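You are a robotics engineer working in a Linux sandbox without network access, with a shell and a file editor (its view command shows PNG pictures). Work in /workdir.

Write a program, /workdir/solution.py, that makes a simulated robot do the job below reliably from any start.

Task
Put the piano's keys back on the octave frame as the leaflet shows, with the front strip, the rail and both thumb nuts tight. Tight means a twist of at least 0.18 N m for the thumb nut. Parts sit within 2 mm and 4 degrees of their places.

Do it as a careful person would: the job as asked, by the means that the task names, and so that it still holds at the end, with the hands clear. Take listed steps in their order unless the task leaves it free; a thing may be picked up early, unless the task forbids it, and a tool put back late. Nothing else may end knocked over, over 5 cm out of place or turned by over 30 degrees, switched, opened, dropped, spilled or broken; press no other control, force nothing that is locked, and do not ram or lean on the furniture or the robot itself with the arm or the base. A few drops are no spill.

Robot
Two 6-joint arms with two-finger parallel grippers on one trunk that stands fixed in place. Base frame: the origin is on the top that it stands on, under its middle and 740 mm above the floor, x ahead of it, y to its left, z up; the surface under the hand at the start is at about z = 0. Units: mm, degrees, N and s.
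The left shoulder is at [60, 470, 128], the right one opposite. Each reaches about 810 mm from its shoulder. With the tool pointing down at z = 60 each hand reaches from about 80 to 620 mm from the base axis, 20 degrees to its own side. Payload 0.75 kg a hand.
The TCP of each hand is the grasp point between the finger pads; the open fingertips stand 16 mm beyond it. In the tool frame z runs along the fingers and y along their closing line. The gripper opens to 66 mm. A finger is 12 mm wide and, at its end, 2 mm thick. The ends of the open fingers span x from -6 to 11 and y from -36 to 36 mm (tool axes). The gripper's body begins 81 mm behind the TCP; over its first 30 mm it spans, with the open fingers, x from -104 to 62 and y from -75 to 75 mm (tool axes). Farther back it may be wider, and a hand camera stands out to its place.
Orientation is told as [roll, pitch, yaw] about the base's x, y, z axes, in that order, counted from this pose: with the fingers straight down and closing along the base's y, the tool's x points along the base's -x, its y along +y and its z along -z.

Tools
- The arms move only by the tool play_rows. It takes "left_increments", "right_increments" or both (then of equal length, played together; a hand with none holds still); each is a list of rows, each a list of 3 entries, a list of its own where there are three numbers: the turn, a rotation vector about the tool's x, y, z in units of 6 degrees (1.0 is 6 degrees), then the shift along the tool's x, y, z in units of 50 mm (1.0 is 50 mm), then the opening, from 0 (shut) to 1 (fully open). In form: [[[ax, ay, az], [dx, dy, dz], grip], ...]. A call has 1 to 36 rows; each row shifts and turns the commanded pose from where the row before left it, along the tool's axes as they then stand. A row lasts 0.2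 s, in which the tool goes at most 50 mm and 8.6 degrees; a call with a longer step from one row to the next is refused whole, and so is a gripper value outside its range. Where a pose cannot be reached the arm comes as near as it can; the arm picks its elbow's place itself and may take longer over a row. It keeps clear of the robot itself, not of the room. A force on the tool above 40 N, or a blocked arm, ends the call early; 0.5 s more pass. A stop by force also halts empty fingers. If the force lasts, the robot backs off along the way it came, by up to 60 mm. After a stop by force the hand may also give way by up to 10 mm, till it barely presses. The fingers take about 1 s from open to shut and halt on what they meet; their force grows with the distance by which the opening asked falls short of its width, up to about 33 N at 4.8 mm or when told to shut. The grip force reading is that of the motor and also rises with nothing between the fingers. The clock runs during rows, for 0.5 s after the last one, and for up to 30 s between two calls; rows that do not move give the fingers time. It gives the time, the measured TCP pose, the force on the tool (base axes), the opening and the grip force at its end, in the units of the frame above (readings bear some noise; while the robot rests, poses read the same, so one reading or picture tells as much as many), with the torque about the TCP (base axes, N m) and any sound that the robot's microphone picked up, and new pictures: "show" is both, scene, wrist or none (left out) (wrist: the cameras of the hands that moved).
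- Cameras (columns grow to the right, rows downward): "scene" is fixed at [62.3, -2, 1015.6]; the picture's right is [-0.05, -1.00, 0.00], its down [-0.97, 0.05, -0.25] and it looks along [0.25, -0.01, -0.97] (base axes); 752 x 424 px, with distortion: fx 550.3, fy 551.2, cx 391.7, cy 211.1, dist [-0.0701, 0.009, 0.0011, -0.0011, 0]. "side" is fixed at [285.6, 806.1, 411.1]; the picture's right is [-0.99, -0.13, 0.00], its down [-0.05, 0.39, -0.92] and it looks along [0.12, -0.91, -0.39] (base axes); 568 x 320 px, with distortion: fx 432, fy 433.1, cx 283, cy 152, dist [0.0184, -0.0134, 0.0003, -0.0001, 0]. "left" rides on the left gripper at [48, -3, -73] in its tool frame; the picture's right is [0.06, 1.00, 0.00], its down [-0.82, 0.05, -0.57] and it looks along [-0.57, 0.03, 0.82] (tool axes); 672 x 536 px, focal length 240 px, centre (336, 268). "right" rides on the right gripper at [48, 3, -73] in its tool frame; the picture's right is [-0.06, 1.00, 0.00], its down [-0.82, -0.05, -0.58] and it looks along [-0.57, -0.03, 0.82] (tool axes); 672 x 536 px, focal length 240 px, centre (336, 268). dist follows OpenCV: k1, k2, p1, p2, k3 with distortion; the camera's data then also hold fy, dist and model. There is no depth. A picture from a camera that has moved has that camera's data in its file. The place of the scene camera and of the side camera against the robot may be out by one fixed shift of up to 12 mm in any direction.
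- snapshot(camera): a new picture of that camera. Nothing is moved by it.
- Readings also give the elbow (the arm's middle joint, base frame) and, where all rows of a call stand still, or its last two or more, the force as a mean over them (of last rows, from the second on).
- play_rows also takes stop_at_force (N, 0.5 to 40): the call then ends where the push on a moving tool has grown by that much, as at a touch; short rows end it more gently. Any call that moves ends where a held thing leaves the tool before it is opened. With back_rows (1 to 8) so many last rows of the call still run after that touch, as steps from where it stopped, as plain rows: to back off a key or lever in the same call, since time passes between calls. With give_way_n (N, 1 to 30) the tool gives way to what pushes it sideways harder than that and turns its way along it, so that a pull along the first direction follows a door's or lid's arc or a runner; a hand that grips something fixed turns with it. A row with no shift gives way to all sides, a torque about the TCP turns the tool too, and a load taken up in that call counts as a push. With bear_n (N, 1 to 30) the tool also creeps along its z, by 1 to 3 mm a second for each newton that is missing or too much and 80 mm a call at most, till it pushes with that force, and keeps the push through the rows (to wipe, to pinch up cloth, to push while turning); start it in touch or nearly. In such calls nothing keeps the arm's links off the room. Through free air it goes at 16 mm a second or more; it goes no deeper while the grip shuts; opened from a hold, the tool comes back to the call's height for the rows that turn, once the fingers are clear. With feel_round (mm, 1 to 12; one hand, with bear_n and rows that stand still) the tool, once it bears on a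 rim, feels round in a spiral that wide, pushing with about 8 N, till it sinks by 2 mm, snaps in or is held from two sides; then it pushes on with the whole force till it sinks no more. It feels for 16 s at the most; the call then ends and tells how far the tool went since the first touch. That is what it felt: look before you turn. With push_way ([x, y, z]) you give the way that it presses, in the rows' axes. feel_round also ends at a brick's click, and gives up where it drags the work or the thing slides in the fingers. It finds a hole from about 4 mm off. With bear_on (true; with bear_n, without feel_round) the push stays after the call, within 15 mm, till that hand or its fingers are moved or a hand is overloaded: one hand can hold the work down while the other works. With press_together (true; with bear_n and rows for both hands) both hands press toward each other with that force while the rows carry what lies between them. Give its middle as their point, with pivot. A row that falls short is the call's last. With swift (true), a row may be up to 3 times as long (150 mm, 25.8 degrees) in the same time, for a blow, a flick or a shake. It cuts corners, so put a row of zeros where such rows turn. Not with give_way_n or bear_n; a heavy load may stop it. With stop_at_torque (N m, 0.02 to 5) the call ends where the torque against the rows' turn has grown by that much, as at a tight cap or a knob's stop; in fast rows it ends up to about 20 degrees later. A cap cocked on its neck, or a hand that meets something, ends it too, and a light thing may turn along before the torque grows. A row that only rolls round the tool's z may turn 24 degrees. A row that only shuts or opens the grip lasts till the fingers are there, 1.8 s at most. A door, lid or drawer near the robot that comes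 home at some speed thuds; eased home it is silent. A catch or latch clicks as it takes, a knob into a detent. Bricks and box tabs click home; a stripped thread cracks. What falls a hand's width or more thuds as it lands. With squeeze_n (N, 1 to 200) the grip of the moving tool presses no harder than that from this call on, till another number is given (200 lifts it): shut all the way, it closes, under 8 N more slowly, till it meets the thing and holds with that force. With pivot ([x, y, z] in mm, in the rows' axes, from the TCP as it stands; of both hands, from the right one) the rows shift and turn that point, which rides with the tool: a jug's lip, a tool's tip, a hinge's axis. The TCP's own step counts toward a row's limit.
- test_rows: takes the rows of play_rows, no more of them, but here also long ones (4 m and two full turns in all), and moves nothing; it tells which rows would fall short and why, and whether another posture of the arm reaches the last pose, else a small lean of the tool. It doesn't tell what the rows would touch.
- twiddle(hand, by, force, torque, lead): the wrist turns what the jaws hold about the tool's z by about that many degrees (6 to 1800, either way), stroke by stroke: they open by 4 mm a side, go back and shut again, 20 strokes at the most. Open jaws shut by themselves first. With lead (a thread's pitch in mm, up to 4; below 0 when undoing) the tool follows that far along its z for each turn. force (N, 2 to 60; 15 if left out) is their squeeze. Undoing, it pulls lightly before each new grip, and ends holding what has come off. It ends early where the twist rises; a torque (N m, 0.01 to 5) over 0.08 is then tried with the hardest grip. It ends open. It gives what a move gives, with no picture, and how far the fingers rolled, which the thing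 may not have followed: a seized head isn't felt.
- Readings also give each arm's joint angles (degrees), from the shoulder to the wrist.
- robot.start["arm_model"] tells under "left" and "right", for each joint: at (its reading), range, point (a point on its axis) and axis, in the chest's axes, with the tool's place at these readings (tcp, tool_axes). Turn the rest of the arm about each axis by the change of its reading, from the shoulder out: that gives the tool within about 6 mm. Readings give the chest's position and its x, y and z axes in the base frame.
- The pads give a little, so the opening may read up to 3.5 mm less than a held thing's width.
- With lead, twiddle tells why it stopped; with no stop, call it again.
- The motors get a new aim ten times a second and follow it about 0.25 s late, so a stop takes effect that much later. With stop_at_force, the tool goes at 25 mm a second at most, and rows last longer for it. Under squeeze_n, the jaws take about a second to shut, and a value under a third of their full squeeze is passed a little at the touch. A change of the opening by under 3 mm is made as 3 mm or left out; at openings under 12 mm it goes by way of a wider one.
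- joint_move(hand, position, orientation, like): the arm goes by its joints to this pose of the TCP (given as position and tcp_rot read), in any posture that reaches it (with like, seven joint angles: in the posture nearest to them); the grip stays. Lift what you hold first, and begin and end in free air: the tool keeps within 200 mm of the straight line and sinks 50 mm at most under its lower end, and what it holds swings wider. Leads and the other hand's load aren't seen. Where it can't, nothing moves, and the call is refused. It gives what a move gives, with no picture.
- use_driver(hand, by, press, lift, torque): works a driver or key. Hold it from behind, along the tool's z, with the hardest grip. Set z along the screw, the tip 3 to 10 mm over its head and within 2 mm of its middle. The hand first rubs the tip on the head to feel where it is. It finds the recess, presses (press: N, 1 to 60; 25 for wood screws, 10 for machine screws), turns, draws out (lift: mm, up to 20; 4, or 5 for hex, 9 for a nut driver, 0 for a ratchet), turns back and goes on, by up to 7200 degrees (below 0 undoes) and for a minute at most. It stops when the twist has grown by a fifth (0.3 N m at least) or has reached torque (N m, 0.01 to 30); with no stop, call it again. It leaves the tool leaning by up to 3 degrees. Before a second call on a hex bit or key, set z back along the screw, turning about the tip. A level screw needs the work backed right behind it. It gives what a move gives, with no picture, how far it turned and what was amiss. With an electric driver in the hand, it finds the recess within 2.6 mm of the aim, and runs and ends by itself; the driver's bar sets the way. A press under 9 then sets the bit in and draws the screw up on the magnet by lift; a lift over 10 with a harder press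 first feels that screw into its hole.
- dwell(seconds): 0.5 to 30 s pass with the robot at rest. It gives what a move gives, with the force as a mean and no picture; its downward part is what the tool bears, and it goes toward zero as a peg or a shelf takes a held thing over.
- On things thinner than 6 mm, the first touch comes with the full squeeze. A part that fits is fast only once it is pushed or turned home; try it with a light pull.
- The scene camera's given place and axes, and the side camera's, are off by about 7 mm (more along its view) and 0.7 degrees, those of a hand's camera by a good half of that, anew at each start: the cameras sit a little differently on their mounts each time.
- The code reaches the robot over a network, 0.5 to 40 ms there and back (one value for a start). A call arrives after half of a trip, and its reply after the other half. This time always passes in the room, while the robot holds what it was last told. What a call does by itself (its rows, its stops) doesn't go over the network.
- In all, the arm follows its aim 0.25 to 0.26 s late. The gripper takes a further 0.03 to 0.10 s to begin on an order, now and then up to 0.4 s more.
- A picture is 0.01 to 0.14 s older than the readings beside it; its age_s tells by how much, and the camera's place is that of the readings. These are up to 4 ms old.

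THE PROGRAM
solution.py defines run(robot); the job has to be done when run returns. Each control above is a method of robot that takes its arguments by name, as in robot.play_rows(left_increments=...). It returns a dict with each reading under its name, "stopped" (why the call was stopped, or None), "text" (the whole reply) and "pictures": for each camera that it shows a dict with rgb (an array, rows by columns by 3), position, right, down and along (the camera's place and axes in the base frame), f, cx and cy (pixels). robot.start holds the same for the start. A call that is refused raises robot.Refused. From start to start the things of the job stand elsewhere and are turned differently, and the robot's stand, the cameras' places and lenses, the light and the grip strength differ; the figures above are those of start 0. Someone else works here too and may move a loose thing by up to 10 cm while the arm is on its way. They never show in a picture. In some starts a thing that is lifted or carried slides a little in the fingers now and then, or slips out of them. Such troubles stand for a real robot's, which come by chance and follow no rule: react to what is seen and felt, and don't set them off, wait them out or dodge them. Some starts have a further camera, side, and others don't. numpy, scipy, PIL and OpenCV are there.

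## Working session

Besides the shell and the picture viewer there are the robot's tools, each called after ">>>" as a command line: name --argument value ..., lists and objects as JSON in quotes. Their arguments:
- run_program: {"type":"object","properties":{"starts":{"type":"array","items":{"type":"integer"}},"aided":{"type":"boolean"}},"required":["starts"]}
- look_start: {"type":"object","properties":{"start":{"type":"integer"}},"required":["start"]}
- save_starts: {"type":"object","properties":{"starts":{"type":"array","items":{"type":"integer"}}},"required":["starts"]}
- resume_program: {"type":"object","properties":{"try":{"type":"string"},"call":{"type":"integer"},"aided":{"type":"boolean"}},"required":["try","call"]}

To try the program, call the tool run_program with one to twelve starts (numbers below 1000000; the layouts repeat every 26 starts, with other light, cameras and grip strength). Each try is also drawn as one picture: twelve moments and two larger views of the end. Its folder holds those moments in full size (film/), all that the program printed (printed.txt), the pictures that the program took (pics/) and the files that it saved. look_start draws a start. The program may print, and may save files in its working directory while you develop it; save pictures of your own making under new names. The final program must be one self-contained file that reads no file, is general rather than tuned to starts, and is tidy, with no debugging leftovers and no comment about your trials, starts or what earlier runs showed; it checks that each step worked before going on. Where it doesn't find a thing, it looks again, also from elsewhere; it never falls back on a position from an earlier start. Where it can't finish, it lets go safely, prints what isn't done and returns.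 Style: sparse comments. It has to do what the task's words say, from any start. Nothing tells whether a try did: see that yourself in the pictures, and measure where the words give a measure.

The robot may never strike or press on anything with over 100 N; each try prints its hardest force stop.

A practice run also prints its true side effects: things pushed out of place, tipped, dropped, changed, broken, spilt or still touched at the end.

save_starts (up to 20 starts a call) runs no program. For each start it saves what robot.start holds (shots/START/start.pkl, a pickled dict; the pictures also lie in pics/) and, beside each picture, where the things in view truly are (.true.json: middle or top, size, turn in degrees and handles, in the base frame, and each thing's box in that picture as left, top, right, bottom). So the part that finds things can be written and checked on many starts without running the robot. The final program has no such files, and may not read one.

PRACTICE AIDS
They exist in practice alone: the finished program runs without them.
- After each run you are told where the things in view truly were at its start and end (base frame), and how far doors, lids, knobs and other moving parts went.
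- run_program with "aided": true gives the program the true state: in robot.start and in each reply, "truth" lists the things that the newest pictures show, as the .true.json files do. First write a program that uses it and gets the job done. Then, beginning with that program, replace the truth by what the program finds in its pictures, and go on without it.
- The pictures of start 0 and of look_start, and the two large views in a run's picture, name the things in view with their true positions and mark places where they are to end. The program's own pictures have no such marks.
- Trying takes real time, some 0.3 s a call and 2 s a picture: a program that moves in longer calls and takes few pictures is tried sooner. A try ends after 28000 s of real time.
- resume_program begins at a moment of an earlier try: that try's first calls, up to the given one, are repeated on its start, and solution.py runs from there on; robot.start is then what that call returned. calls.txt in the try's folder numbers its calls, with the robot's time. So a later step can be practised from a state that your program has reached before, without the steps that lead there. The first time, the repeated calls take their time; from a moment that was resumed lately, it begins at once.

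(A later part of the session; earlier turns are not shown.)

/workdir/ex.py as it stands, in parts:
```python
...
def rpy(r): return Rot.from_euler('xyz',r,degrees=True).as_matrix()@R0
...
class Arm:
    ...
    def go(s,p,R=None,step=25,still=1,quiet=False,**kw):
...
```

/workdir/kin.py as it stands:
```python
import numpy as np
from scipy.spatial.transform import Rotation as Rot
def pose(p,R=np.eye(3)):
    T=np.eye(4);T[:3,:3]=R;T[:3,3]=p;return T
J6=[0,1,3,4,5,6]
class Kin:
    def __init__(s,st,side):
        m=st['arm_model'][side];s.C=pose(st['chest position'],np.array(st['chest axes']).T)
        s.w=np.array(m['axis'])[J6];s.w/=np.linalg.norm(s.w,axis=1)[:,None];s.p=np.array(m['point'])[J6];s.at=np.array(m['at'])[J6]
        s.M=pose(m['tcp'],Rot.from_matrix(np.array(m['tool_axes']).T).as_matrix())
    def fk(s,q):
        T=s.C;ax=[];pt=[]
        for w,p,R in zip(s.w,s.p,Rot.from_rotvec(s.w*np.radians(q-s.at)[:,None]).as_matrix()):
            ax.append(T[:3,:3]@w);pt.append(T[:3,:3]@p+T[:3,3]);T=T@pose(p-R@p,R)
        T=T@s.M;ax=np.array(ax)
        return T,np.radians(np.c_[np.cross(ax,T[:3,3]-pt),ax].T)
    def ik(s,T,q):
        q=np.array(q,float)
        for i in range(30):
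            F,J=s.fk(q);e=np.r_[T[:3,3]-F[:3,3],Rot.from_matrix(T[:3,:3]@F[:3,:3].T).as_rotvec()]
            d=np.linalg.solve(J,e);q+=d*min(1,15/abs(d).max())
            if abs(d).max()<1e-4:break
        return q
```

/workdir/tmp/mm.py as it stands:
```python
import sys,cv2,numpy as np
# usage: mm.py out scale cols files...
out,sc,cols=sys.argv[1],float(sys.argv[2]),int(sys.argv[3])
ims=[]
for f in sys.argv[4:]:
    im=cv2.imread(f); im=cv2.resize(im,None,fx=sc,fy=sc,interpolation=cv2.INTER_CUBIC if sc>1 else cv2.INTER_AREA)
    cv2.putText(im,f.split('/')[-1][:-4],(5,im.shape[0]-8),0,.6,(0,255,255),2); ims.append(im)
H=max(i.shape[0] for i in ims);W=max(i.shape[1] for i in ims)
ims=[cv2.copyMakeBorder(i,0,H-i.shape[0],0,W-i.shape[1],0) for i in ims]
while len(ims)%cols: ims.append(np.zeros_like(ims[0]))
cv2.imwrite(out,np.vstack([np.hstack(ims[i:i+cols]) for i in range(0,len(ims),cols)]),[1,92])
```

View /workdir/start0/pics/000_scene.png

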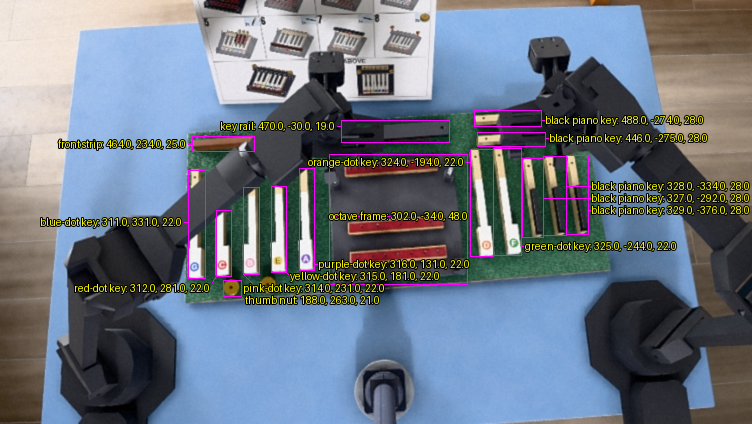

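```bash
cd /workdir; cat dev/cal2.py dev/kin1.py; ls start0/pics runs/007_start0/pics runs/004_start0/pics; cat runs/008_start0/printed.txt | tail -20; cat shots/0/pics/000_scene.true.json | head -60
```

```text
import sys;sys.path.insert(0,'dev')
from cal1 import *
import os
def skewJ(X): # d(X + w x X)/d(t,w)
    J=np.zeros((len(X),3,6));J[:,:,:3]=np.eye(3)
    J[:,0,4]=X[:,2];J[:,0,5]=-X[:,1];J[:,1,3]=-X[:,2];J[:,1,5]=X[:,0];J[:,2,3]=X[:,1];J[:,2,4]=-X[:,0];return J
th=things();V=views();T00=[t[2].copy() for t in th]
P=dict(P0)
for i in range(7): P[f't{i}']=(5.5-SLOT[i])*175/12-(3-i)*25
Ts=pickle.load(open('tmp/Ts.pkl','rb'));intr=np.zeros(4)
if os.path.exists('tmp/ba.pkl'):
    Q,Ts,To=pickle.load(open('tmp/ba.pkl','rb'));P.update(Q)
    for t,T in zip(th,To): t[2]=T
for a in sys.argv[2:]: k,x=a.split('=');P[k]=float(x)
for v,T in zip(V,Ts): v.T=T
if os.environ.get('RE'):
    objs=[(f(P),T) for n,f,T in th]
    for i,v in enumerate(V):
        q=track(v,objs,[3]);T=v.T.copy()
        if q[0]<.68:
            v.T=pose([0,0,0])@v.T0;v.T[:3,:3]=Rot.from_rotvec([-1,.8,2.4] if v.side=='right' else [0,-2.5,-2],degrees=True).as_matrix()@v.T[:3,:3]
            q2=track(v,objs,[16,10,6,4,3]);print(i,q,q2)
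            if q2[0]<q[0]: v.T=T
FIX=['hb','hf','wp','tp','wt','matz','rz0']
names=[k for k in P if k not in FIX];npar=len(names);no=len(th)
for R in eval(sys.argv[1]):
    base=[f(P) for n,f,T in th];objs=[(b,t[2]) for b,t in zip(base,th)]
    pert=[]
    for (n,f,T),b in zip(th,base):
        d={}
        for j,k in enumerate(names):
            s=f({**P,k:P[k]+.01},b.counts)
            if abs(s.b-b.b).sum()+abs(s.c-b.c).sum()>0: d[j]=s
        pert.append(d)
    n=npar+3*no+6*len(V)+4;Js=[];rs=[];ws=[]
    for vi,v in enumerate(V):
        for i,(sh,T) in enumerate(objs):
            k,uv,nn,ma,mb,w=v.visible(objs,i)
            if not len(k): continue
            d,st=v.search(uv,nn,ma,mb,R);o=(v.T[:3,3]-T[:3,3])@T[:3,:3];Pl=sh.edges(o)[0][k]
            C=(Pl@T[:3,:3].T+T[:3,3]-v.T[:3,3])@v.T[:3,:3]
            g=np.c_[nn,-(nn*C[:,:2]).sum(1)/C[:,2]]*v.f/C[:,2:]
            gl=g@v.T[:3,:3].T@T[:3,:3];J=np.zeros((len(k),n),'f4')
            for j,s in pert[i].items(): J[:,j]=(gl*(s.edges(o)[0][k]-Pl)).sum(1)/.01
            J[:,npar+3*i:npar+3*i+3]=np.einsum('nc,nck->nk',gl,skewJ(Pl))[:,[0,1,5]]
            a=npar+3*no+6*vi;J[:,a:a+6]=-np.einsum('nc,nck->nk',g,skewJ(C))
            q=C[:,:2]/C[:,2:];J[:,-4]=(nn*q).sum(1);J[:,-3:-1]=nn;J[:,-1]=v.f*(nn*q).sum(1)*(q*q).sum(1)
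            Js.append(J);rs.append(d);ws.append(w*np.clip(st/.08,0,1)*(st>.02))
    J=np.vstack(Js);r=np.concatenate(rs);w0=np.concatenate(ws);del Js
    pr=np.zeros(n);pm=np.zeros(n);pr[:npar]=1/3**2
    for k,val in dict(kl=200,kz=20,bl=148,bh=32,rl=232,rw=28,rz1=14,sl=212,sh=26,sw=12,nr=14,nh=18,Yb=118,x1=114).items(): pr[names.index(k)]=1/.05**2 if k in('x1',) else 1/.3**2;pm[names.index(k)]=val-P[k]
    for i,t in enumerate(th):
        e=np.linalg.inv(t[2])@T00[i];a=npar+3*i;pm[a:a+3]=[e[0,3],e[1,3],np.arctan2(e[1,0],e[0,0])];pr[a:a+3]=[100,100,1e4] if t[0]!='nut2' else[.01,.01,1e4]
    pr[npar+3*no:]=np.r_[np.tile([.01]*3+[100]*3,len(V)),[1e9]*4]
    dx=np.zeros(n)
    for it in range(6):
        e=r-J@dx;w=w0/(1+(e/max(.4,R/2/1.4**it))**2)**2
        H=(J.T@(J*w[:,None].astype('f4'))).astype(float);b=J.T@(w*r)
        dx=np.linalg.solve(H+np.diag(pr),b+pr*pm)
    p2=pr.copy();p2[-4:]=1e-3;print('intr',np.linalg.solve(H+np.diag(p2),b+pr*pm)[-4:].round(4))
    sd=np.sqrt(np.diag(np.linalg.inv(H+np.diag(pr))))
    for j,k in enumerate(names): P[k]+=dx[j]
    for i,t in enumerate(th): a=dx[npar+3*i:];t[2]=t[2]@expo(np.array([a[0],a[1],0,0,0,a[2]]))
    for vi,v in enumerate(V): a=npar+3*no+6*vi;v.T=v.T@expo(dx[a:a+6])
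    e=r-J@dx;print(R,len(r),'inl',(w0*(abs(e)<.7)).sum()/w0.sum(),'med',np.median(abs(e[w0>.5])),flush=True)
print(' '.join(f'{k}={P[k]:.2f}({sd[j]:.2f})' for j,k in enumerate(names)))
for t in th: print(t[0],t[2][:2,3].round(2),np.degrees(np.arctan2(t[2][1,0],t[2][0,0])).round(2),end='; ')
pickle.dump((P,[v.T for v in V],[t[2] for t in th]),open('tmp/ba.pkl','wb'))
objs=[(f(P),T) for n,f,T in th]
for i,v in enumerate(V): cv2.imwrite(f'tmp/v{i}.jpg',draw(v,objs))
import sys;sys.path.insert(0,'dev')
from cal0 import *
from scipy.optimize import least_squares
np.set_printoptions(precision=2,suppress=True,linewidth=200)
st=pickle.load(open('shots/0/start.pkl','rb'))
R0=np.diag([-1.,1,-1])
def rpy(r): return Rot.from_euler('xyz',r,degrees=True).as_matrix()@R0
J6=[0,1,3,4,5,6]
def fk(side,q):
    m=st['arm_model'][side];T=pose(st['chest position'],np.array(st['chest axes']).T);ax=[];pt=[]
    for j,a in zip(J6,q):
        w=np.array(m['axis'][j]);w/=np.linalg.norm(w);p=np.array(m['point'][j]);ax.append(T[:3,:3]@w);pt.append(T[:3,:3]@p+T[:3,3])
        R=Rot.from_rotvec(w*np.radians(a-m['at'][j])).as_matrix();T=T@pose(p-R@p,R)
    return T@pose(m['tcp'],Rot.from_matrix(np.array(m['tool_axes']).T).as_matrix()),np.array(ax),np.array(pt)
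P,Ts,To=pickle.load(open('tmp/ba.pkl','rb'))
L=pickle.load(open('runs/006_start0/log.pkl','rb'));D=[];last={}
for e in L:
    if e[0]=='go': last[e[1]]=e
    else: D.append((e[1],last[e[1]],e[3]['pictures'][e[1]]))
D=D[:16];Ts=Ts[15:]
M=[];Q=[]
for (side,e,p),T in zip(D,Ts):
    o=e[4];q=np.array(o[side+'_joint angles'])[J6];Tt=pose(o[side+'_position'],rpy(o[side+'_tcp_rot']));F=fk(side,q)[0]
    d=np.linalg.inv(Tt)@F;m=np.linalg.inv(Tt)@campose(p);M.append(m);Q.append(q)
    print(q,d[:3,3],Rot.from_matrix(d[:3,:3]).as_rotvec(degrees=True),m[:3,3],Rot.from_matrix(m[:3,:3]).as_rotvec(degrees=True))
def res(x,flex):
    r=[]
    for q,T,(side,e,p) in zip(Q,Ts,D):
        F,ax,pt=fk('right',q)
        tq=np.array([np.cross(pt[4]-pt[j],[0,0,-1])@ax[j] for j in(1,2)])/500
        dq=x[:6].copy();dq[1:3]+=flex*x[12:14]*tq
        C=fk('right',q+dq)[0]@np.linalg.inv(F)@campose(p)@expo(x[6:12]*[1,1,1,.01745,.01745,.01745])
        r.append(np.r_[T[:3,3]-C[:3,3],Rot.from_matrix(T[:3,:3]@C[:3,:3].T).as_rotvec(degrees=True)*3])
    return np.r_[np.ravel(r),x[:6]/4,x[6:9]/3,x[9:12]/.4,x[12:]/3]
for flex in(0,1):
    s=least_squares(res,np.zeros(14),args=(flex,),loss='soft_l1');print(s.x);print(res(s.x,flex)[:96].reshape(-1,6)/[1,1,1,3,3,3])
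runs/004_start0/pics:
000_left.json
000_left.png
000_right.json
000_right.png
000_scene.json
000_scene.png
000_side.json
000_side.png
002_right.json
002_right.png
004_left.json
004_left.png
006_left.json
006_left.png
009_left.json
009_left.png
011_left.json
011_left.png
013_left.json
013_left.png
015_left.json
015_left.png
018_left.json
018_left.png
020_left.json
020_left.png
022_left.json
022_left.png
025_left.json
025_left.png
027_left.json
027_left.png
029_left.json
029_left.png
060_right.json
060_right.png
062_right.json
062_right.png

runs/007_start0/pics:
000_left.json
000_left.png
000_right.json
000_right.png
000_scene.json
000_scene.png
000_side.json
000_side.png
013_right.json
013_right.png
015_right.json
015_right.png
017_right.json
017_right.png
020_right.json
020_right.png
022_right.json
022_right.png
044_left.json
044_left.png
046_left.json
046_left.png
049_left.json
049_left.png
051_left.json
051_left.png
063_right.json
063_right.png
065_right.json
065_right.png
069_right.json
069_right.png
071_right.json
071_right.png
078_left.json
078_left.png
080_left.json
080_left.png
083_left.json
083_left.png

start0/pics:
000_left.json
000_left.png
000_right.json
000_right.png
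000_scene.json
000_scene.png
000_side.json
000_side.png
right cmd [300. -50. 110.] [0. 0. 0.] got [298.3, -54.1, 109.1] [-0.6, 0.1, 0.2] F [-3.6, -7.5, -0.6] 66.0 None 4.5 [] []
[60.25 27.07 74.15  0.04 78.8  60.19] [60.27 26.61 75.08 -0.17 78.9  60.06]
Traceback (most recent call last):
  File "solution.py", line 24, in run
    path(qs,'dither')
    ~~~~^^^^^^^^^^^^^
  File "solution.py", line 13, in path
    o=robot.play_rows(right_increments=rows)
Refused: row 3 steps farther than a row can; nothing moved
{"time_s": 0.0, "things": [{"name": "octave frame", "centre": [302.0, -34.0, 48.0], "size": [236.0, 228.0, 71.0], "yaw": -89.0, "tilt": 0, "foot_top_z": [12.0, 83.0], "box": [329, 154, 467, 284]}, {"name": "red-dot key", "centre": [312.0, 281.0, 22.0], "size": [22.0, 200.0, 20.0], "yaw": -89.0, "tilt": 0, "foot_top_z": [12.0, 32.0], "box": [216, 210, 231, 276]}, {"name": "black piano key", "centre": [327.0, -292.0, 28.0], "size": [12.0, 148.0, 32.0], "yaw": -89.0, "tilt": 0, "foot_top_z": [12.0, 44.0], "box": [522, 158, 543, 237]}, {"name": "orange-dot key", "centre": [324.0, -194.0, 22.0], "size": [22.0, 200.0, 20.0], "yaw": -89.0, "tilt": 0, "foot_top_z": [12.0, 32.0], "box": [470, 149, 493, 256]}, {"name": "black piano key", "centre": [328.0, -334.0, 28.0], "size": [12.0, 148.0, 32.0], "yaw": -89.0, "tilt": 0, "foot_top_z": [12.0, 44.0], "box": [543, 156, 566, 235]}, {"name": "yellow-dot key", "centre": [315.0, 181.0, 22.0], "size": [22.0, 200.0, 20.0], "yaw": -89.0, "tilt": 0, "foot_top_z": [12.0, 32.0], "box": [271, 186, 286, 272]}, {"name": "green-dot key", "centre": [325.0, -244.0, 22.0], "size": [22.0, 200.0, 20.0], "yaw": -89.0, "tilt": 0, "foot_top_z": [12.0, 32.0], "box": [493, 148, 521, 255]}, {"name": "black piano key", "centre": [329.0, -376.0, 28.0], "size":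 [12.0, 148.0, 32.0], "yaw": -89.0, "tilt": 0, "foot_top_z": [12.0, 44.0], "box": [566, 155, 588, 234]}, {"name": "blue-dot key", "centre": [311.0, 331.0, 22.0], "size": [22.0, 200.0, 20.0], "yaw": -89.0, "tilt": 0, "foot_top_z": [12.0, 32.0], "box": [188, 170, 205, 278]}, {"name": "black piano key", "centre": [446.0, -275.0, 28.0], "size": [12.0, 148.0, 32.0], "yaw": 1.0, "tilt": 0, "foot_top_z": [12.0, 44.0], "box": [477, 132, 545, 146]}, {"name": "purple-dot key", "centre": [316.0, 131.0, 22.0], "size": [22.0, 200.0, 20.0], "yaw": -89.0, "tilt": 0, "foot_top_z": [12.0, 32.0], "box": [299, 168, 314, 270]}, {"name": "black piano key", "centre": [488.0, -274.0, 28.0], "size": [12.0, 148.0, 32.0], "yaw": 1.0, "tilt": 0, "foot_top_z": [12.0, 44.0], "box": [474, 110, 541, 126]}, {"name": "pink-dot key", "centre": [314.0, 231.0, 22.0], "size": [23.0, 200.0, 20.0], "yaw": -89.0, "tilt": 0, "foot_top_z": [12.0, 32.0], "box": [243, 187, 259, 274]}, {"name": "front strip", "centre": [464.0, 234.0, 25.0], "size": [212.0, 12.0, 26.0], "yaw": -89.0, "tilt": 0, "foot_top_z": [12.0, 38.0], "box": [192, 136, 254, 151]}, {"name": "key rail", "centre": [470.0, -30.0, 19.0], "size": [232.0, 28.0, 14.0], "yaw": -89.0, "tilt": 0, "foot_top_z": [12.0, 26.0], "box": [341, 120, 449, 142]}, {"name": "thumb nut", "centre": [188.0, 263.0, 21.0], "size": [28.0, 28.0, 18.0], "yaw": -89.0, "tilt": 0, "foot_top_z": [12.0, 30.0], "box": [223, 280, 241, 296]}]}
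```

```bash
cd /workdir; python tmp/mm.py tmp/a.jpg 0.8 3 runs/007_start0/pics/0{13,15,17,20,22}_right.png runs/007_start0/pics/0{44,46}_left.png runs/007_start0/pics/0{63,69}_right.png; python tmp/mm.py tmp/b.jpg 0.8 3 runs/004_start0/pics/0{04,06,09,11,13,15,18,20,22}_left.png
```

```text
(no output)
```

View /workdir/tmp/a.jpg

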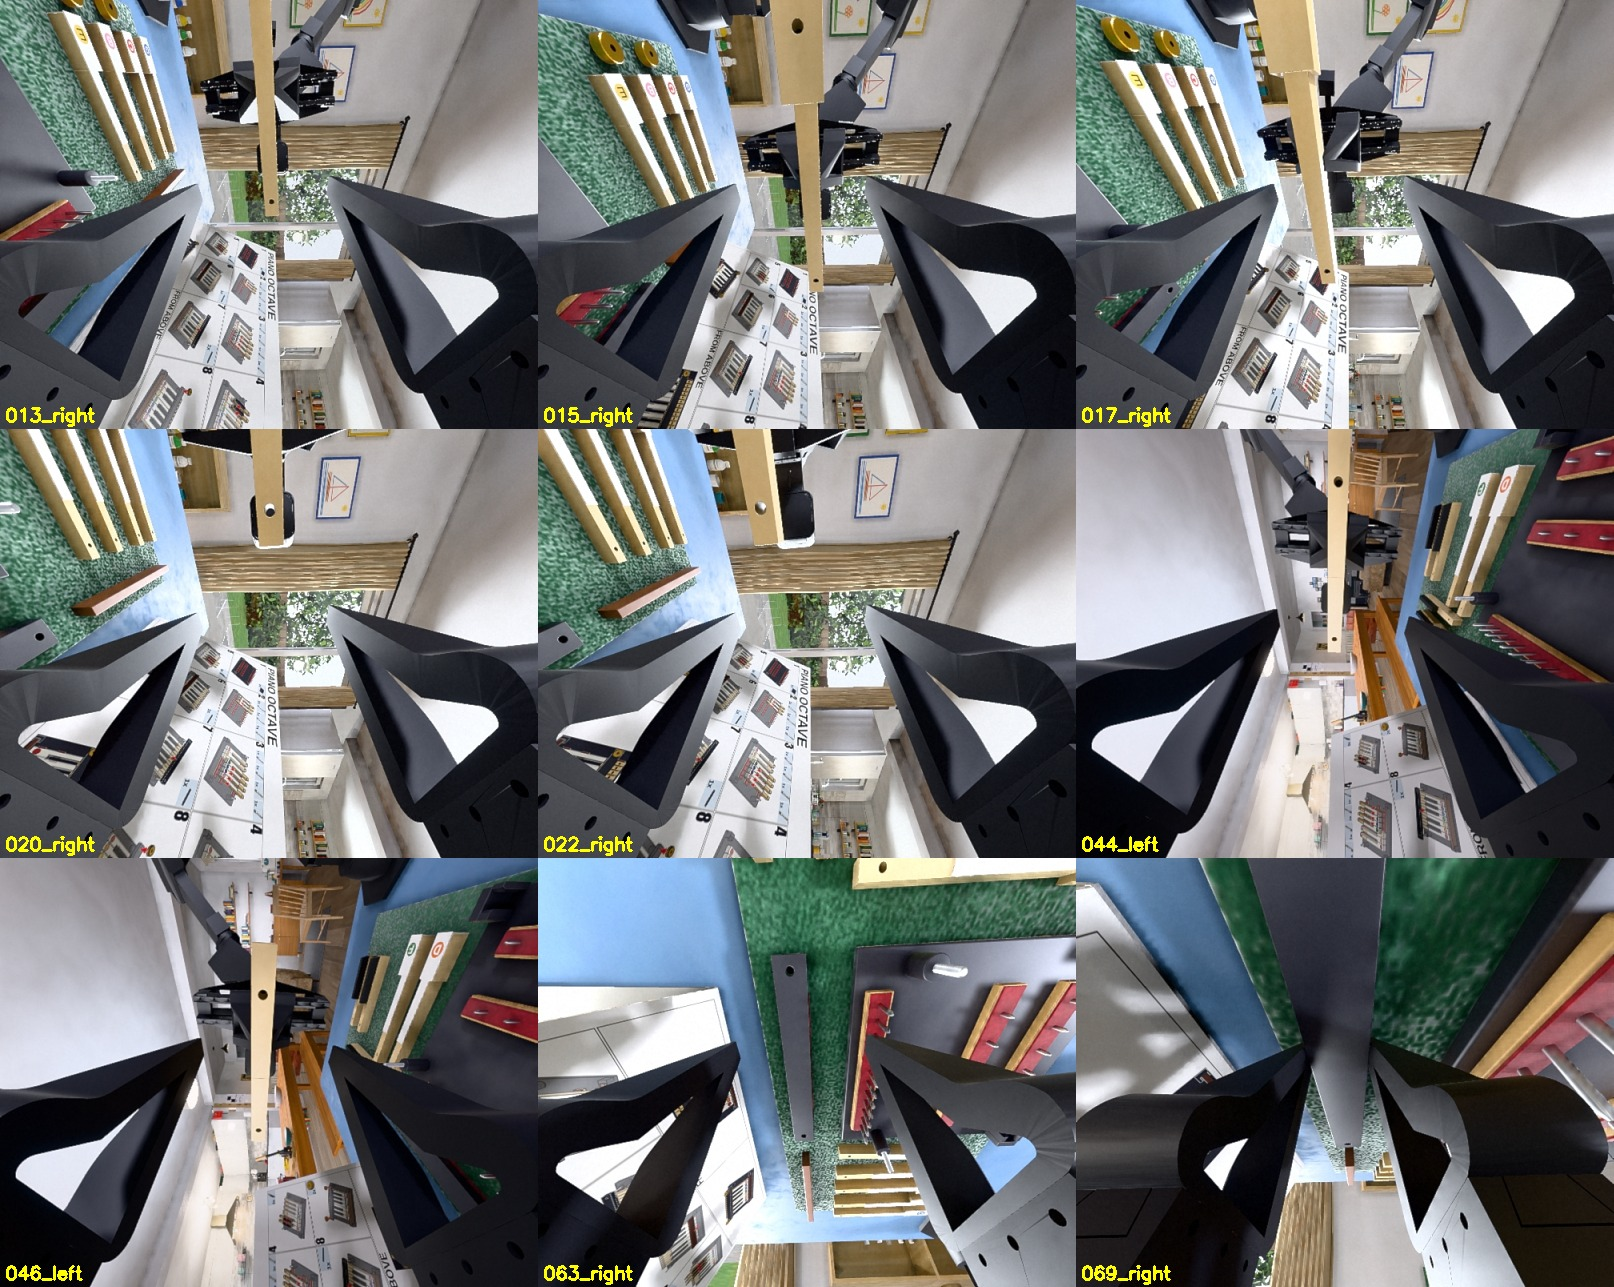

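View /workdir/tmp/b.jpg

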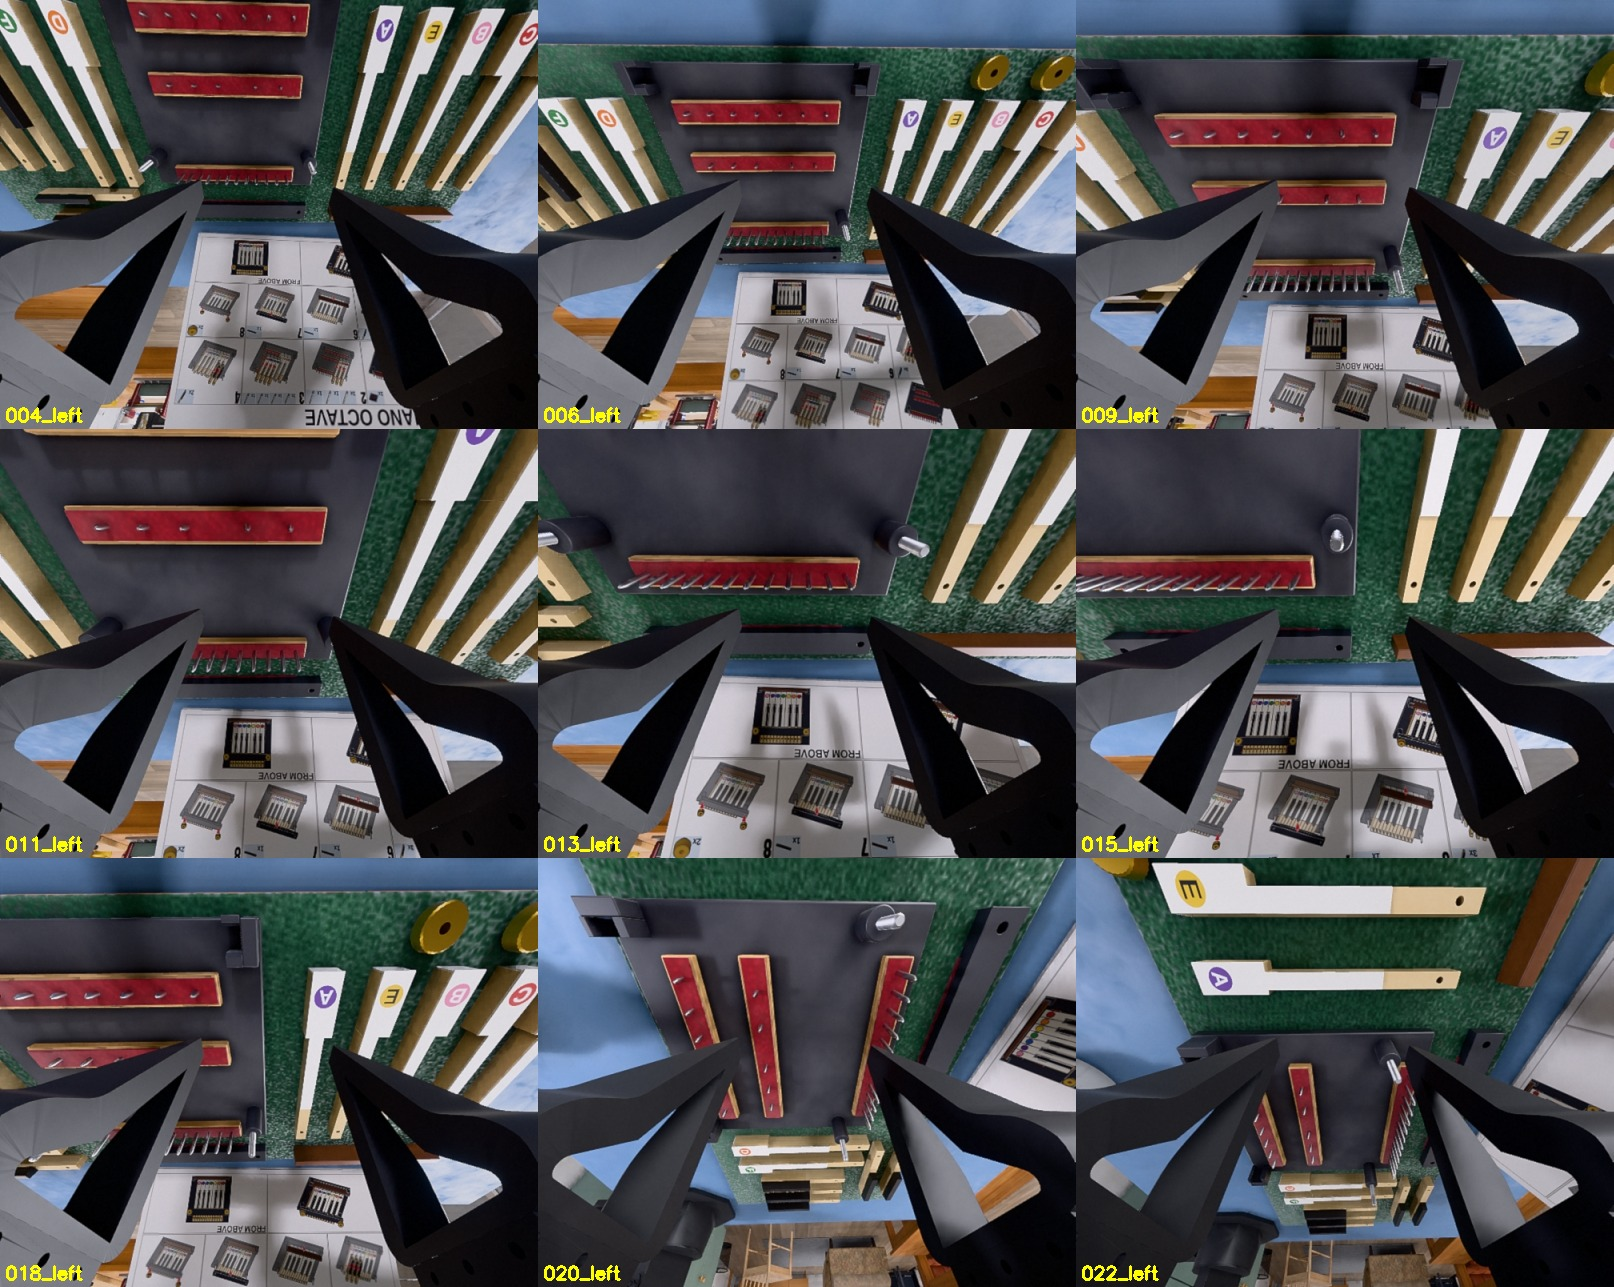

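```bash
cd /workdir; ls runs/006_start0/pics | grep png | tr '\n' ' '; cat runs/007_start0/solution.py; cat runs/007_start0/printed.txt | cut -c1-220 | head -80
```

```text
000_left.png 000_right.png 000_scene.png 000_side.png 004_right.png 006_right.png 008_right.png 010_right.png 013_right.png 015_right.png 018_right.png 020_right.png 022_right.png 025_right.png 027_right.png 030_right.png 032_right.png 034_right.png 037_right.png 039_right.png 043_left.png 045_left.png 047_left.png 050_left.png 056_right.png 058_right.png 061_right.png 063_right.png 068_right.png 070_right.png 073_right.png 075_right.png 089_left.png 091_left.png 094_left.png 096_left.png import sys; sys.path.insert(0,'/workdir')
from ex import *
def run(robot):
    L=Arm(robot,'left');R=Arm(robot,'right')
    D=rpy([0,0,0])
    R.go([300,-250,200],D)
    L.g=0.7
    L.go([316,131,90],D)
    L.go([316,131,33],D,step=10)
    L.grip(0)
    L.go([316,131,120],D,step=15)
    L.go([300,100,250],D)
    L.go([300,60,250],rpy([-90,0,0]))
    R.go([300,-150,250],rpy([90,0,0]))
    for p,r in [([330,-50,250],[90,0,0]),([270,-10,250],[90,0,0]),([290,-10,280],[90,0,0]),([420,-10,250],[90,0,0]),([420,-10,285],[90,0,0])]:
        R.go(p,rpy(r));R.snap('u')
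    R.go([300,-150,250],rpy([90,0,0]))
    R.go([300,-250,200],D)
    R.g=0.6
    R.go([315,-292,100],D)
    R.go([315,-292,45],D,step=10)
    R.grip(0)
    R.go([315,-292,150],D,step=15)
    L.go([300,150,250],rpy([-90,0,0]));L.go([300,131,200],D)
    L.go([316,131,60],D);L.go([316,131,33],D,step=10);L.grip(0.7);L.go([316,131,200],D);L.g=1
    L.go([300,150,250],rpy([-90,0,0]))
    R.go([300,-100,250],rpy([90,0,0]));R.go([300,-60,250],rpy([90,0,0]))
    for p,r in [([330,50,250],[-90,0,0]),([290,15,250],[-90,0,0]),([400,15,250],[-90,0,0]),([290,15,280],[-90,0,0])]:
        L.go(p,rpy(r));L.snap('u')
    L.go([300,150,250],rpy([-90,0,0]));L.go([300,200,200],D)
    R.go([300,-200,250],rpy([90,0,0]));R.go([315,-292,150],D);R.go([315,-292,45],D,step=10);R.grip(.6);R.go([315,-292,150],D)
    R.g=1
    R.go([460,-100,130],rpy([0,0,90]));R.snap('r')
    R.go([470,-70,70],rpy([20,0,0])@rpy([0,0,90])@R0@R0 if False else Rot.from_euler('x',20,degrees=True).as_matrix()@rpy([0,0,90]));R.snap('r')
    R.go([470,-60,27],step=10);R.grip(0);R.snap('r')
    R.go([450,-80,150]);R.snap('r')
    R.go([320,-80,250],rpy([0,0,0]))
    R.go([300,-60,250],rpy([90,0,0]))
    L.go([300,150,250],rpy([-90,0,0]))
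    for p,r in [([330,70,250],[-90,0,0]),([230,50,250],[-90,0,0]),([420,70,250],[-90,0,0])]:
        L.go(p,rpy(r));L.snap('u')
    pickle.dump(LOG,open('log.pkl','wb'))
right cmd [ 300. -250.  200.] [0. 0. 0.] got [302.3, -251.2, 198.3] [-0.4, 0.4, 0.1] F [5.0, 4.3, 2.4] 66.0 None 1.4 [] []
left cmd [316. 131.  90.] [0. 0. 0.] got [314.3, 129.4, 86.6] [0.2, 0.2, -0.3] F [3.2, -5.7, -0.8] 46.0 None 3.5 [] []
left cmd [316. 131.  33.] [0. 0. 0.] got [316.5, 128.6, 39.0] [-0.9, -0.6, -0.1] F [0.5, -1.5, 2.7] 46.0 None 5.4 [] []
left cmd [316. 131.  33.] [0. 0. 0.] got [316.7, 128.7, 38.6] [-0.9, -0.7, -0.1] F [-0.1, -0.7, 5.4] 11.7 None 7.2 [] []
left cmd [316. 131. 120.] [0. 0. 0.] got [313.6, 132.5, 112.4] [0.7, 0.5, -0.2] F [0.4, 0.1, -4.4] 11.7 None 9.1 [] []
left cmd [300. 100. 250.] [0. 0. 0.] got [299.6, 103.0, 252.3] [-0.3, -0.2, 0.1] F [-4.7, 6.0, -4.4] 11.7 None 11.0 [] []
left cmd [300.  60. 250.] [-90.   0.   0.] got [297.6, 60.3, 255.6] [-90.2, -0.4, -0.3] F [0.6, -0.8, 2.4] 11.7 None 14.3 [] []
right cmd [ 300. -150.  250.] [90.  0.  0.] got [301.4, -151.4, 253.8] [89.9, -0.5, 0.0] F [0.7, -0.3, 3.3] 66.0 None 17.7 [] []
right cmd [330. -50. 250.] [90.  0.  0.] got [330.0, -52.5, 247.1] [89.5, -0.1, 0.2] F [-3.9, -4.9, 0.0] 66.0 None 19.4 [] []
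right cmd [270. -10. 250.] [90.  0.  0.] got [274.6, -9.9, 243.3] [89.2, 0.3, 0.1] F [4.7, 4.2, -0.9] 66.0 None 20.8 [] []
right cmd [290. -10. 280.] [90.  0.  0.] got [289.3, -9.3, 266.8] [88.6, 0.6, 0.3] F [-0.3, 0.7, -4.0] 66.0 None 21.9 [] []
right cmd [420. -10. 250.] [90.  0.  0.] got [419.1, -11.6, 247.4] [89.5, 0.1, 0.1] F [-5.9, -4.2, -0.4] 66.0 None 23.9 [] []
right cmd [420. -10. 285.] [90.  0.  0.] got [420.9, -9.9, 268.8] [88.8, 1.3, 0.2] F [0.1, 0.4, -3.6] 66.0 None 25.1 [] []
right cmd [ 300. -150.  250.] [90.  0.  0.] got [301.1, -147.6, 247.9] [89.8, 0.5, 0.3] F [4.6, 3.9, -1.6] 66.0 None 27.4 [] []
right cmd [ 300. -250.  200.] [0. 0. 0.] got [299.2, -254.1, 199.3] [0.1, -0.1, -0.1] F [-3.7, -3.5, -2.9] 66.0 None 30.8 [] []
right cmd [ 315. -292.  100.] [0. 0. 0.] got [317.2, -289.6, 103.6] [0.5, -0.6, 0.1] F [0.5, 0.0, 2.0] 40.0 None 32.5 [] []
right cmd [ 315. -292.   45.] [0. 0. 0.] got [318.3, -289.4, 49.2] [0.5, -0.6, 0.2] F [0.4, 1.5, 2.3] 40.0 None 34.4 [] []
right cmd [ 315. -292.   45.] [0. 0. 0.] got [318.3, -289.8, 48.6] [0.3, -0.8, 0.2] F [0.8, 0.0, 4.1] 10.4 None 36.1 [] []
right cmd [ 315. -292.  150.] [0. 0. 0.] got [313.5, -293.4, 143.8] [-0.6, 0.8, 0.2] F [0.2, 0.4, -4.2] 10.4 None 38.3 [] []
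left cmd [300. 150. 250.] [-90.   0.   0.] got [301.4, 149.1, 249.3] [-90.1, 0.1, -0.1] F [4.9, -3.2, -2.9] 11.7 None 39.8 [] []
left cmd [300. 131. 200.] [0. 0. 0.] got [300.1, 135.0, 200.8] [-0.5, -0.1, 0.1] F [-2.7, 5.2, -3.3] 11.7 None 43.1 [] []
left cmd [316. 131.  60.] [0. 0. 0.] got [315.7, 128.4, 67.2] [-0.8, -0.6, 0.0] F [-0.4, -1.1, 2.1] 11.7 None 45.1 [] []
left cmd [316. 131.  33.] [0. 0. 0.] got [316.0, 128.3, 40.8] [-0.8, -0.6, 0.0] F [-0.1, -0.1, 1.6] 11.7 None 46.4 [] []
left cmd [316. 131.  33.] [0. 0. 0.] got [315.9, 128.6, 39.9] [-0.9, -0.6, 0.0] F [0.6, -0.7, 2.1] 46.5 None 48.1 [] []
left cmd [316. 131. 200.] [0. 0. 0.] got [313.7, 131.5, 194.3] [0.6, 0.5, -0.1] F [1.0, -0.1, -2.7] 46.5 None 50.3 [] []
left cmd [300. 150. 250.] [-90.   0.   0.] got [298.1, 149.8, 255.5] [-90.3, -0.4, -0.5] F [-0.6, -0.6, 2.7] 65.5 None 53.7 [] []
right cmd [ 300. -100.  250.] [90.  0.  0.] got [301.3, -101.0, 251.6] [89.7, -0.6, -0.1] F [0.6, -0.8, 2.3] 10.1 None 57.1 [] []
right cmd [300. -60. 250.] [90.  0.  0.] got [298.7, -62.4, 247.0] [89.4, 0.3, -0.1] F [-3.4, -4.2, -0.3] 10.1 None 58.3 [] []
left cmd [330.  50. 250.] [-90.   0.   0.] got [329.8, 53.8, 250.1] [-90.1, -0.1, 0.0] F [-4.0, 3.8, 0.3] 65.5 None 60.0 [] []
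left cmd [290.  15. 250.] [-90.   0.   0.] got [292.4, 15.2, 249.9] [-90.0, 0.1, 0.0] F [3.2, -2.5, -0.5] 65.5 None 61.4 [] []
left cmd [400.  15. 250.] [-90.   0.   0.] got [397.4, 18.1, 252.5] [-90.1, -0.1, -0.1] F [-5.9, 4.3, -0.2] 65.5 None 63.1 [] []
left cmd [290.  15. 280.] [-90.   0.   0.] got [291.7, 15.6, 277.4] [-89.8, 0.3, 0.1] F [4.1, -3.5, -1.2] 65.5 None 64.9 [] []
left cmd [300. 150. 250.] [-90.   0.   0.] got [299.5, 149.2, 251.0] [-90.3, 0.4, -0.2] F [4.3, -2.5, -1.3] 65.5 None 66.8 [] []
left cmd [300. 200. 200.] [0. 0. 0.] got [298.9, 202.6, 201.0] [-0.5, -0.1, 0.2] F [-3.0, 4.4, -2.3] 65.5 None 70.2 [] []
right cmd [ 300. -200.  250.] [90.  0.  0.] got [300.8, -197.3, 248.7] [89.9, 0.1, 0.2] F [5.4, 2.7, -1.5] 10.1 None 72.1 [] []
right cmd [ 315. -292.  150.] [0. 0. 0.] got [313.3, -294.5, 149.5] [-0.1, 0.0, 0.1] F [-3.7, -4.4, -3.2] 10.1 None 75.4 [] []
right cmd [ 315. -292.   45.] [0. 0. 0.] got [318.2, -290.4, 49.6] [0.3, -0.7, 0.2] F [0.0, -0.4, 9.0] 9.9 None 78.4 [] []
right cmd [ 315. -292.   45.] [0. 0. 0.] got [317.2, -289.8, 47.9] [0.5, -0.5, 0.3] F [-0.2, 0.4, 2.0] 40.0 None 79.9 [] []
right cmd [ 315. -292.  150.] [0. 0. 0.] got [313.1, -293.2, 144.2] [-0.5, 0.9, 0.2] F [-0.9, 0.6, -4.4] 40.0 None 81.6 [] []
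right cmd [ 460. -100.  130.] [ 0.  0. 90.] got [462.5, -101.8, 129.9] [-0.1, 0.3, 89.4] F [-9.9, -9.1, -2.0] 66.0 None 85.0 [] []
right cmd [470. -70.  70.] [  0. -20.  90.] got [470.3, -67.8, 57.6] [0.8, -18.9, 89.9] F [7.8, 6.4, -1.0] 66.0 None 86.3 [] []
right cmd [470. -60.  27.] [  0. -20.  90.] got [475.4, -62.2, 32.0] [-0.4, -19.9, 89.9] F [-0.3, -1.6, 5.6] 66.0 None 88.1 [] []
right cmd [470. -60.  27.] [  0. -20.  90.] got [472.8, -59.9, 32.0] [-0.2, -20.1, 90.1] F [-1.9, -1.7, 5.6] 27.0 None 89.8 [] []
right cmd [450. -80. 150.] [  0. -20.  90.] got [449.1, -80.9, 132.8] [1.4, -18.4, 90.0] F [0.7, 0.6, -4.4] 27.0 None 91.8 [] []
right cmd [320. -80. 250.] [0. 0. 0.] got [322.2, -81.1, 248.4] [-0.5, -0.1, 0.2] F [-4.1, -8.4, -6.0] 27.0 None 95.3 [] []
right cmd [300. -60. 250.] [90.  0.  0.] got [299.3, -58.6, 253.0] [89.8, -0.6, 0.4] F [-0.1, 0.3, 2.4] 27.0 None 98.7 [] []
left cmd [300. 150. 250.] [-90.   0.   0.] got [301.0, 152.4, 254.8] [-90.5, -0.3, 0.3] F [1.8, 0.2, 2.6] 65.5 None 102.0 [] []
left cmd [330.  70. 250.] [-90.   0.   0.] got [328.6, 73.3, 251.9] [-90.1, 0.1, 0.2] F [-4.2, 3.3, -0.1] 65.5 None 103.5 [] []
left cmd [230.  50. 250.] [-90.   0.   0.] got [232.0, 49.5, 249.5] [-89.9, 0.2, 0.3] F [4.6, -4.2, -1.8] 65.5 None 105.3 [] []
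left cmd [420.  70. 250.] [-90.   0.   0.] got [417.8, 71.4, 251.8] [-90.2, 0.1, 0.1] F [-5.6, 1.2, 0.2] 65.5 None 107.7 [] []
```

```bash
cd /workdir; cat > solution.py <<'E'
import sys; sys.path.insert(0,'/workdir')
from ex import *
from kin import *
np.set_printoptions(precision=2,suppress=True,linewidth=200)
def run(robot):
    A=Arm(robot,'right');K=Kin(robot.start,'right');D=rpy([0,0,0]);S='right';out=[]
    robot.play_rows(left_increments=[[[0,0,0],[0,.6,0],1]]*6)
    def q(o): return K.ik(pose(o[S+'_position'],rpy(o[S+'_tcp_rot'])),np.array(o[S+'_joint angles'])[J6])
    def path(qs,tag):
        rows=[]
        for x in qs:
            T=K.fk(x)[0];rows.append([list(Rot.from_matrix(A.R.T@T[:3,:3]).as_rotvec(degrees=True)/6),list(A.R.T@(T[:3,3]-A.p)/50),1]);A.p=T[:3,3];A.R=T[:3,:3]
        o=robot.play_rows(right_increments=rows)
        out.append((tag,np.array(qs),q(o),np.array(o[S+'_joint angles'])[J6],o[S+'_position'],o[S+'_force'],o[S+'_torque'],o['t']));return o
    o=A.go([300,-50,130],D);q0=K.ik(pose(A.p,A.R),q(o));print(q0,q(o))
    for j,amp in enumerate([.15,.2,.3,.15,.15,.15]):
        for a in list(range(1,9))+list(range(7,-9,-1))+list(range(-7,1)):
            path([q0+np.eye(6)[j]*a*amp],f'j{j}')
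    pickle.dump((q0,out),open('log.pkl','wb'))
    rng=np.random.default_rng(0)
    for k in range(16):
        t=q0+rng.normal(size=6)*.5
        path([t],'plain')
        am=np.array([.6,1,-1.5,.5,.5,.5])
        if k%2: qs=[t+am*a*(-1)**i for i,a in enumerate(np.linspace(1,0,16))]
        else: qs=[t+am*a*(-1)**(i//2) for i,a in enumerate(np.linspace(1,0,30))]
        try: path(qs,'dither')
        except robot.Refused as e: print(e);break
    for k in range(3):
        o=robot.dwell(seconds=2);print(o['right_position'],o['right_tcp_rot'],o['right_force'])
    pickle.dump((q0,out),open('log.pkl','wb'))
E
```

```text
(no output)
```

>>> run_program --starts '[0]' --aided true

```text
start 0: the program ran to its end; ended at 247 s after 229 calls; force stops 0; side effects: none; picture: runs/009_start0/film.png
truly, at the start (base frame, mm): octave frame middle [302.0, -34.0, 48.0], turned -89.0 degrees; red-dot key middle [312.0, 281.0, 22.0], turned -89.0 degrees; black piano key middle [327.0, -292.0, 28.0], turned -89.0 degrees; orange-dot key middle [324.0, -194.0, 22.0], turned -89.0 degrees; black piano key middle [328.0, -334.0, 28.0], turned -89.0 degrees; yellow-dot key middle [315.0, 181.0, 22.0], turned -89.0 degrees; green-dot key middle [325.0, -244.0, 22.0], turned -89.0 degrees; black piano key middle [329.0, -376.0, 28.0], turned -89.0 degrees; blue-dot key middle [311.0, 331.0, 22.0], turned -89.0 degrees; black piano key middle [446.0, -275.0, 28.0], turned 1.0 degrees; purple-dot key middle [316.0, 131.0, 22.0], turned -89.0 degrees; black piano key middle [488.0, -274.0, 28.0], turned 1.0 degrees; pink-dot key middle [314.0, 231.0, 22.0], turned -89.0 degrees; front strip middle [464.0, 234.0, 25.0], turned -89.0 degrees; key rail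 middle [470.0, -30.0, 19.0], turned -89.0 degrees; thumb nut middle [188.0, 263.0, 21.0], turned -89.0 degrees
truly, at the end (base frame, mm): octave frame middle [302.0, -34.0, 48.0], turned -89.0 degrees; red-dot key middle [312.0, 281.0, 22.0], turned -89.0 degrees; black piano key middle [327.0, -292.0, 28.0], turned -89.0 degrees; orange-dot key middle [324.0, -194.0, 22.0], turned -89.0 degrees; black piano key middle [328.0, -334.0, 28.0], turned -89.0 degrees; yellow-dot key middle [315.0, 181.0, 22.0], turned -89.0 degrees; green-dot key middle [325.0, -244.0, 22.0], turned -89.0 degrees; black piano key middle [329.0, -376.0, 28.0], turned -89.0 degrees; blue-dot key middle [311.0, 331.0, 22.0], turned -89.0 degrees; black piano key middle [446.0, -275.0, 28.0], turned 1.0 degrees; purple-dot key middle [316.0, 131.0, 22.0], turned -89.0 degrees; black piano key middle [488.0, -274.0, 28.0], turned 1.0 degrees; pink-dot key middle [314.0, 231.0, 22.0], turned -89.0 degrees; front strip middle [464.0, 234.0, 25.0], turned -89.0 degrees; key rail middle [470.0, -30.0, 19.0], turned -89.0 degrees; thumb nut middle [188.0, 263.0, 21.0], turned -89.0 degrees
right cmd [300. -50. 130.] [0. 0. 0.] got [298.5, -54.1, 129.1] [-0.7, -0.1, 0.2] F [-3.9, -8.0, -1.2] 66.0 None 4.5 [] []
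[60.25 26.36 71.43  0.04 82.22 60.2 ] [60.34 25.89 72.38 -0.4  82.31 60.15]
[302.4, -50.1, 121.8] [-1.4, -0.3, -0.5] [-0.6, -2.1, -0.3]
[302.5, -50.1, 121.8] [-1.4, -0.3, -0.6] [-1.1, -2.3, -1.2]
[302.5, -50.1, 121.8] [-1.4, -0.3, -0.6] [-0.9, -1.3, -0.2]
```

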